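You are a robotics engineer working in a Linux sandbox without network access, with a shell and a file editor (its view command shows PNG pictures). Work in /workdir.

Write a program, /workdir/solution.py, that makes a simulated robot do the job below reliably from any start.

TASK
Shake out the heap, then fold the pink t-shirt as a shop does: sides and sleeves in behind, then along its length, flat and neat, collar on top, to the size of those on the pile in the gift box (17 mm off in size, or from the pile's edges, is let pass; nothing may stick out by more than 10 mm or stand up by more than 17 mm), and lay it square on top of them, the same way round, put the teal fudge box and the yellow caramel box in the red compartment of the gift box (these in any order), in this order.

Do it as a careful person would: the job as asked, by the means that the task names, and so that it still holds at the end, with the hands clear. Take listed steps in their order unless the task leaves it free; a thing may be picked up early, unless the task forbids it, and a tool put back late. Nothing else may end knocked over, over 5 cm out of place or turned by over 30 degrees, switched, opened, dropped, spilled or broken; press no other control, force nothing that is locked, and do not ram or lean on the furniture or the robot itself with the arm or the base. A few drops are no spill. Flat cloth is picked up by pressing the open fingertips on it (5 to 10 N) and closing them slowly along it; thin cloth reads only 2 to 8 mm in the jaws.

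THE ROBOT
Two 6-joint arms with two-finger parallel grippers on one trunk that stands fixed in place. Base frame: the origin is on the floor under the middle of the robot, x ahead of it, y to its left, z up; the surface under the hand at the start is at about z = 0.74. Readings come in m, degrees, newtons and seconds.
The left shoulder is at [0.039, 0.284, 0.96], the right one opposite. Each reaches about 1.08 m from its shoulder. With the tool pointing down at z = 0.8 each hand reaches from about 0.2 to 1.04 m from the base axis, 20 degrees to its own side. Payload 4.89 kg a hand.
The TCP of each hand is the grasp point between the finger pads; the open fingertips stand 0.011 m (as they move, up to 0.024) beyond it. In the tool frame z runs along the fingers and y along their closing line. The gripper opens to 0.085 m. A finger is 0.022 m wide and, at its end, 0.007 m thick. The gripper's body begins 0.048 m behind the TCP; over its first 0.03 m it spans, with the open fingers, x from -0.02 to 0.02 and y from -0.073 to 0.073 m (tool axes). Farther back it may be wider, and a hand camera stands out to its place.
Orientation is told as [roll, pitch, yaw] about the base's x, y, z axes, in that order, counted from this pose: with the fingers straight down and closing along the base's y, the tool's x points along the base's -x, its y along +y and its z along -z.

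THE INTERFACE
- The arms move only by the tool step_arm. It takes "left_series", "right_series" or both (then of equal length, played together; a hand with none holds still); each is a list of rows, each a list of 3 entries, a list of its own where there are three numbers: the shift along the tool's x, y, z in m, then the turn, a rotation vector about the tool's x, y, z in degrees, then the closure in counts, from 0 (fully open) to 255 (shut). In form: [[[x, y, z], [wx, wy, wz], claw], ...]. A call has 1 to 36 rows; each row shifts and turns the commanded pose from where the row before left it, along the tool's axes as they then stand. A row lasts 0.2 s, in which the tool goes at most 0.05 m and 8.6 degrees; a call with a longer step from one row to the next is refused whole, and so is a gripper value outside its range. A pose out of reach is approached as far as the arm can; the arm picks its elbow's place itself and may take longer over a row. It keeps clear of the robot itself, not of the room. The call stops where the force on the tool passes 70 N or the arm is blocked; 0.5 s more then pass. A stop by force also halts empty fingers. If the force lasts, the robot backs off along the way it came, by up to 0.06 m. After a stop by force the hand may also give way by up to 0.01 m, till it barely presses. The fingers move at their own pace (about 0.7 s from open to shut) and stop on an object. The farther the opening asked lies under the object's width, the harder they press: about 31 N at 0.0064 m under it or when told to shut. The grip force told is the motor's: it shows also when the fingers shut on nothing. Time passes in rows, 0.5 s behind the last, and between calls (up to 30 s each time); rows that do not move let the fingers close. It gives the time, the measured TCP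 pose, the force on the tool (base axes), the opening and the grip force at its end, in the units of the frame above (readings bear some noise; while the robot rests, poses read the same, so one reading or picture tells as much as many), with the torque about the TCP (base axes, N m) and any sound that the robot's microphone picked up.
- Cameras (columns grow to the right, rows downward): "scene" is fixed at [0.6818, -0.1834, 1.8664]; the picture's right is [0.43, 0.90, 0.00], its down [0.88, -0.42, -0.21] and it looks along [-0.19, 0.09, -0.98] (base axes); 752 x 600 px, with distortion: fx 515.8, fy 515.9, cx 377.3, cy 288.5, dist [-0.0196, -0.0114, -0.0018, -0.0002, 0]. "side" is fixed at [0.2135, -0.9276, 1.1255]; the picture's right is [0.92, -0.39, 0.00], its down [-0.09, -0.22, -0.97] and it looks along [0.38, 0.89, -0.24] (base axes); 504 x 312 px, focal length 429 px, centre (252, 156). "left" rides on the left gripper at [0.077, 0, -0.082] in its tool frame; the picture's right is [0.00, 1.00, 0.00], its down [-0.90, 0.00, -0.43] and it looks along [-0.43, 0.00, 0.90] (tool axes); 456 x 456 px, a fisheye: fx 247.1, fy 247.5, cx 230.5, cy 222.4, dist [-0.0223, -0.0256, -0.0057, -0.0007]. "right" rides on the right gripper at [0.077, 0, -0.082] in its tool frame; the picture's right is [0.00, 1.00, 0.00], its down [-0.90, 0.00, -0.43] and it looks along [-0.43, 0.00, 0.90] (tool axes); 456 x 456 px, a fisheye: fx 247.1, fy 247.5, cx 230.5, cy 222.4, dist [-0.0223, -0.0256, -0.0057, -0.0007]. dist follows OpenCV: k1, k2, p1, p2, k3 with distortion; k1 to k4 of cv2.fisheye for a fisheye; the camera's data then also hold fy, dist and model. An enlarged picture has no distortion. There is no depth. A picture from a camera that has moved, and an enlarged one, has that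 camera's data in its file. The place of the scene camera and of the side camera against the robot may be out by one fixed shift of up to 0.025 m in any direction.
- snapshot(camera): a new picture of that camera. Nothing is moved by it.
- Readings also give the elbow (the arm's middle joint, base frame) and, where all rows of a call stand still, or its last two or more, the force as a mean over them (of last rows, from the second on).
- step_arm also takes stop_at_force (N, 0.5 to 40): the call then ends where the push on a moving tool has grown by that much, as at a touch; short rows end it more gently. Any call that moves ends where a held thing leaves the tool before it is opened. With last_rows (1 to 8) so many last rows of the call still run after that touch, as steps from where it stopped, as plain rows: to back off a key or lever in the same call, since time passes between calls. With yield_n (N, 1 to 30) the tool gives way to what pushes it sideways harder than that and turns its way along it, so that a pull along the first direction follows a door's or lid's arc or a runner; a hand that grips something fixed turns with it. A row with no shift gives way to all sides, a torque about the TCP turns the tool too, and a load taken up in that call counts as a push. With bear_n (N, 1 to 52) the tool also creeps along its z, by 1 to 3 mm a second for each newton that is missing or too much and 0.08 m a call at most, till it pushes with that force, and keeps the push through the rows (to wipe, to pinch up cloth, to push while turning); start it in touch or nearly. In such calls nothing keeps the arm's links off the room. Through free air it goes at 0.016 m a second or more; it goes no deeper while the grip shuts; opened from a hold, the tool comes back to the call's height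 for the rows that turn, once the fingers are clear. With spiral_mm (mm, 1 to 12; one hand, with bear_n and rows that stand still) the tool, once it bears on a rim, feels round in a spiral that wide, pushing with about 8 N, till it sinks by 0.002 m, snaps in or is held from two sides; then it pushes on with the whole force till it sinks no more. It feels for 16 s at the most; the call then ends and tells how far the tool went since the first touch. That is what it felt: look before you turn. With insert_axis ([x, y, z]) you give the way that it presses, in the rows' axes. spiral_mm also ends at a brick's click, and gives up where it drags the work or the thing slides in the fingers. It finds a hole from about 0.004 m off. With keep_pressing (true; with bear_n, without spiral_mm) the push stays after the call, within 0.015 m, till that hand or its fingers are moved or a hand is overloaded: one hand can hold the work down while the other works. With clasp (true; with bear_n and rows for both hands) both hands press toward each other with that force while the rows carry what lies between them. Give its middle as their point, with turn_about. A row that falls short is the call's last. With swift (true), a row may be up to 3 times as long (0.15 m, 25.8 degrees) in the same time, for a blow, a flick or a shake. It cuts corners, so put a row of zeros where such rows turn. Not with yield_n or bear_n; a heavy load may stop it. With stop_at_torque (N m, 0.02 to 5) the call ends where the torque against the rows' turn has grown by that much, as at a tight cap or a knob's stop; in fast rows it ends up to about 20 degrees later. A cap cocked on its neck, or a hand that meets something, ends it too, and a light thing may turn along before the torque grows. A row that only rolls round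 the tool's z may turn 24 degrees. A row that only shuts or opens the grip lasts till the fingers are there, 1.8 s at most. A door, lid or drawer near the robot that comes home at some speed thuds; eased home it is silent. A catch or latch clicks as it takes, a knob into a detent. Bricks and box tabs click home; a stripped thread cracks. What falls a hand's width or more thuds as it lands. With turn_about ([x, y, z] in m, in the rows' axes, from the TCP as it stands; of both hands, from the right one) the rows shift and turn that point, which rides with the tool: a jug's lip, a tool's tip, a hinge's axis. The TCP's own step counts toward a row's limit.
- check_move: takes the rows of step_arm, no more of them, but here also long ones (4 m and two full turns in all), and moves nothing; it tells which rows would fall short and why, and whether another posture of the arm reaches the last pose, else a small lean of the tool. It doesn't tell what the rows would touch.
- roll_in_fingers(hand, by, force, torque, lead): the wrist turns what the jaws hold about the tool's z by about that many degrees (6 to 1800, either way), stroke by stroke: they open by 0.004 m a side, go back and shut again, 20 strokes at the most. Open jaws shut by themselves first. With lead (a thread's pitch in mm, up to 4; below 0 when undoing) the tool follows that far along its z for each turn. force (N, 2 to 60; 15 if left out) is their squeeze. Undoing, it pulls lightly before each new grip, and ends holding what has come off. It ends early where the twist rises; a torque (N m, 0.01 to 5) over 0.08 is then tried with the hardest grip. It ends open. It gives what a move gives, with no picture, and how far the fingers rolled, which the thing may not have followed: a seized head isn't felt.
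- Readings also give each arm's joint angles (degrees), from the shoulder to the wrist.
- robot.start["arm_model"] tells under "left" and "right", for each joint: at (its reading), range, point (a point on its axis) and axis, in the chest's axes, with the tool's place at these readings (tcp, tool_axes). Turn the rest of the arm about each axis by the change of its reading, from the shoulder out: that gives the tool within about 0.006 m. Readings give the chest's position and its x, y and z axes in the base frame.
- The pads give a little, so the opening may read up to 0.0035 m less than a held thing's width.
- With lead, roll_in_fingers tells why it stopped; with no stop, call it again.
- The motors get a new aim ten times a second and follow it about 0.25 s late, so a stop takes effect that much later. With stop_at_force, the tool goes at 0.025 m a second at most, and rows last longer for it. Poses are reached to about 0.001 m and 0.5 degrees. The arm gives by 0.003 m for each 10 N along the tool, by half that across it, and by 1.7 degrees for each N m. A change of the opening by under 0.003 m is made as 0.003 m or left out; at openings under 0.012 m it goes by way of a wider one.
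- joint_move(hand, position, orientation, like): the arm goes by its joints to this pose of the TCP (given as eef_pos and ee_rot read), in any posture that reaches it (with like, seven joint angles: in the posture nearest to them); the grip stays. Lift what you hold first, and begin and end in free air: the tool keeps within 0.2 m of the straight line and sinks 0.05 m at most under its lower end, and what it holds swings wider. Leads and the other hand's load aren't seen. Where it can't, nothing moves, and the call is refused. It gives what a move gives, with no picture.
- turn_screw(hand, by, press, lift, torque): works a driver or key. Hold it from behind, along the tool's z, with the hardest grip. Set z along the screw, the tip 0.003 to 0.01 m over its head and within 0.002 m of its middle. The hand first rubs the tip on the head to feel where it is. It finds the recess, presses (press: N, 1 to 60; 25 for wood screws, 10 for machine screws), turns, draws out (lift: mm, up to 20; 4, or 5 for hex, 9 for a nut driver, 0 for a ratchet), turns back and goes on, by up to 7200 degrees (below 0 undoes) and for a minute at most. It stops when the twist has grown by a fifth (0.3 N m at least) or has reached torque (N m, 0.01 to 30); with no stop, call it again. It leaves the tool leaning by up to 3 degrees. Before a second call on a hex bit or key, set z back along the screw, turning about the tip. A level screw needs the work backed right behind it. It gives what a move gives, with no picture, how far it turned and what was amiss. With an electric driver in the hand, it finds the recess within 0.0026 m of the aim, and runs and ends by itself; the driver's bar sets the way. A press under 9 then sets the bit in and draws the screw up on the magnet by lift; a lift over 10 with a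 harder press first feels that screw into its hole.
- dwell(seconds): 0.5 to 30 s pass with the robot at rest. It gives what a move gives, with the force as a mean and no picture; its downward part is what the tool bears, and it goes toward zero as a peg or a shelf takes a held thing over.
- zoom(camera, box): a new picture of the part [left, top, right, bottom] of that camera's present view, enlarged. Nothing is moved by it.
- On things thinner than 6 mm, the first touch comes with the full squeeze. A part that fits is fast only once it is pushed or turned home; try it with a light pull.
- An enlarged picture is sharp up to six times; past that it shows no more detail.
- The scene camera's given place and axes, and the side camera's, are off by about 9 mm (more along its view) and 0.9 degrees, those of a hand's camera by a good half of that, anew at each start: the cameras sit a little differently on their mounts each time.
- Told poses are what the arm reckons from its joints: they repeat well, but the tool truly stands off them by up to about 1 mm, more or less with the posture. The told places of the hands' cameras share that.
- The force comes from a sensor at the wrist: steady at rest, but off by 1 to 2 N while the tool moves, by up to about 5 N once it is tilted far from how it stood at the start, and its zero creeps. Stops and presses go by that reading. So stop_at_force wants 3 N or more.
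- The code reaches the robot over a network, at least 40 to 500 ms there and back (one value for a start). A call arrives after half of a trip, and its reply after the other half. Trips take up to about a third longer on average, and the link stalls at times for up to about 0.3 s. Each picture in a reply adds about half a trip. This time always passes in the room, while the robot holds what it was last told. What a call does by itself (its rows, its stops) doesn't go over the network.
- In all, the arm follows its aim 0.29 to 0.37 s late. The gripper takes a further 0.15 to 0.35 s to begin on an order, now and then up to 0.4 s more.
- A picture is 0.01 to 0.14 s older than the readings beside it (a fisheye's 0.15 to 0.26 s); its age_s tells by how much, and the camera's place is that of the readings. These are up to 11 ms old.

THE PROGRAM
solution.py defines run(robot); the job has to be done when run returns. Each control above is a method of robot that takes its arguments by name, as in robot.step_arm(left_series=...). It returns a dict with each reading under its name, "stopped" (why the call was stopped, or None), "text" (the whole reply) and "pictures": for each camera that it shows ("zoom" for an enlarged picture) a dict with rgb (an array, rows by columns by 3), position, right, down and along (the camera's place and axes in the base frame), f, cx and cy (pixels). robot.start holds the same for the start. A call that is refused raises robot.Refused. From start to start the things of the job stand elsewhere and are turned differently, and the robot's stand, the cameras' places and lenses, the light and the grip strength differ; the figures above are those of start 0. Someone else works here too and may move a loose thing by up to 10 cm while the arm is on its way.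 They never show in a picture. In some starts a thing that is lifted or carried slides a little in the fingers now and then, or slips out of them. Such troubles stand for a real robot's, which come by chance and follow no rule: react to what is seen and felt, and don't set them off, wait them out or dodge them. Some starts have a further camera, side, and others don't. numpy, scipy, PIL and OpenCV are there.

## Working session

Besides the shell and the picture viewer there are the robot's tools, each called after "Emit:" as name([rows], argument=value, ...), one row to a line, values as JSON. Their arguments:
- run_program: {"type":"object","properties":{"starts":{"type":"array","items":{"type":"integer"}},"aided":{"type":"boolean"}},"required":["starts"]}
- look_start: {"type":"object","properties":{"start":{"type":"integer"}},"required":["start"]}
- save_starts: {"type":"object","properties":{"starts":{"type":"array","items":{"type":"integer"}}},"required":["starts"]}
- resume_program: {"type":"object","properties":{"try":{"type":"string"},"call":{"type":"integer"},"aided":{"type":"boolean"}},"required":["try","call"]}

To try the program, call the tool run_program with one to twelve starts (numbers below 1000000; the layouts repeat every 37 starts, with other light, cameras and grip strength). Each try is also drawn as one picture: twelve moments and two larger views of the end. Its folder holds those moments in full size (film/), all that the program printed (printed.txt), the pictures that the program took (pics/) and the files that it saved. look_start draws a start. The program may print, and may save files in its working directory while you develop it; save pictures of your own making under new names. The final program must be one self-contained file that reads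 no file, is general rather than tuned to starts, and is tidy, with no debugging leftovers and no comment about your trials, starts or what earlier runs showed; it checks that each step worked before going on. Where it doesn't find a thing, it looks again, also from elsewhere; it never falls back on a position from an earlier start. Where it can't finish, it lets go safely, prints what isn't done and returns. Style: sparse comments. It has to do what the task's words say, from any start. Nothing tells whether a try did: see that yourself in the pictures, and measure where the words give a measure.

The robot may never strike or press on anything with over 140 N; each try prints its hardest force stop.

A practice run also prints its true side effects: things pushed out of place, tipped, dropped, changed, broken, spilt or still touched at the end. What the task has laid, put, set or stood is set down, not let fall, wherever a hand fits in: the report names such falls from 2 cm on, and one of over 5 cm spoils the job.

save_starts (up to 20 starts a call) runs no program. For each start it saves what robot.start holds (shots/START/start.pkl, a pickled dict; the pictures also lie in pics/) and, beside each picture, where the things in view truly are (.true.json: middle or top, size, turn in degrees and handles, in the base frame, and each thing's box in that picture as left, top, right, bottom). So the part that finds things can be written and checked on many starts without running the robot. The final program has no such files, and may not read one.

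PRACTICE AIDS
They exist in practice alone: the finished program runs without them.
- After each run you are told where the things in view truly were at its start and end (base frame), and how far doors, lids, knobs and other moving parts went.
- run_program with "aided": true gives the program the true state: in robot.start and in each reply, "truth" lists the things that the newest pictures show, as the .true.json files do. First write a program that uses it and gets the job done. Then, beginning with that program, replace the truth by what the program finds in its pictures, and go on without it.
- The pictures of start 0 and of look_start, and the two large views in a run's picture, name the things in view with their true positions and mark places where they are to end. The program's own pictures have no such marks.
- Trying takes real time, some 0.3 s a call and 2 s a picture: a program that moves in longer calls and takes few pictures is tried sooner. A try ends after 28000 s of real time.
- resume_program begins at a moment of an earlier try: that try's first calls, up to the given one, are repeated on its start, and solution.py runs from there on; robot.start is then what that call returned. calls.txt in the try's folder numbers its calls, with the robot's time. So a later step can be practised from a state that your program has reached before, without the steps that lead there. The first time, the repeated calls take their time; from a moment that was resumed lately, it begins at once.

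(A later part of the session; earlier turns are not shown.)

View /workdir/dev/v2.jpg

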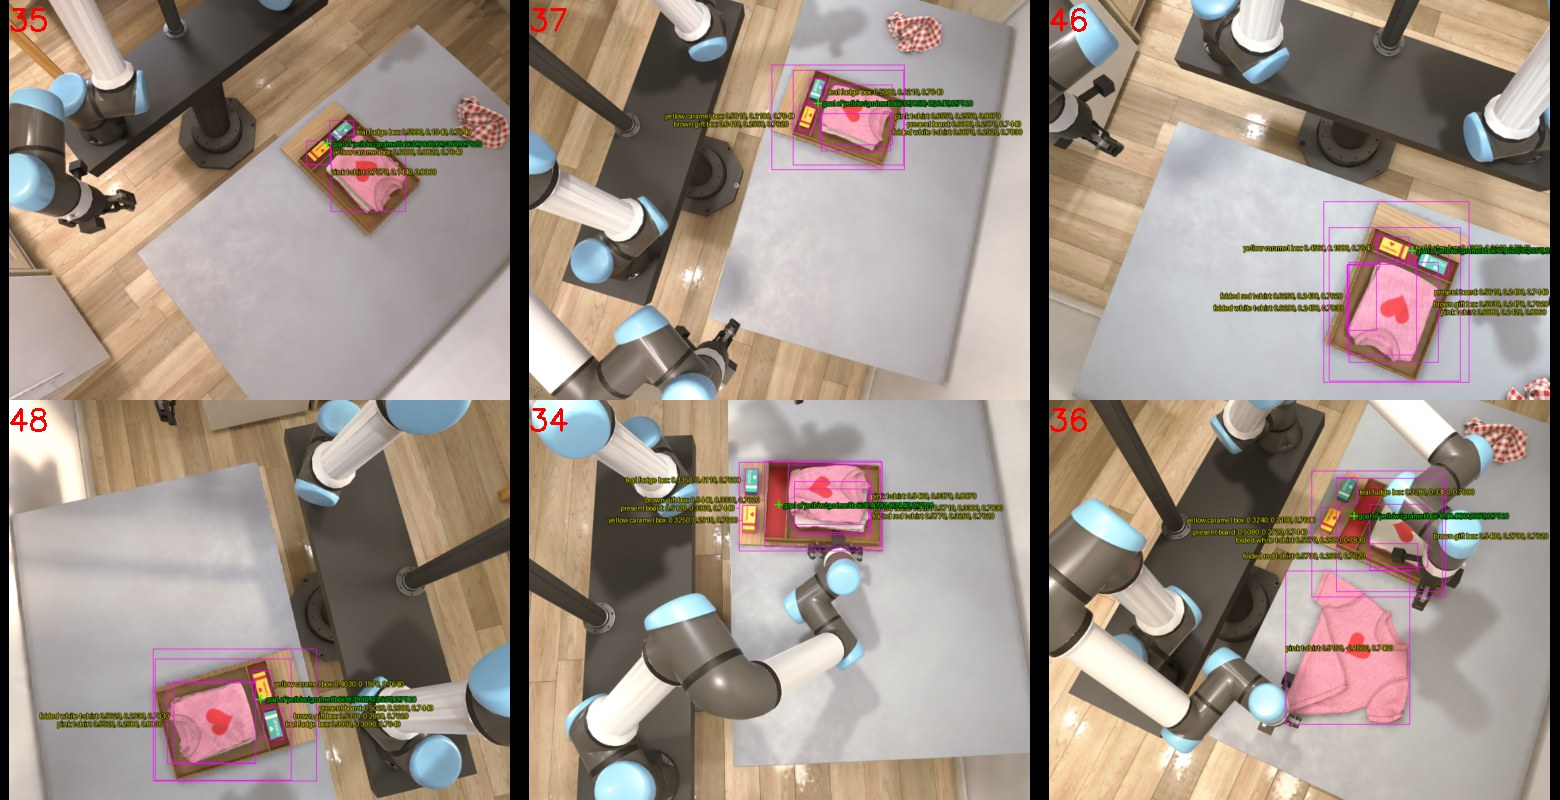

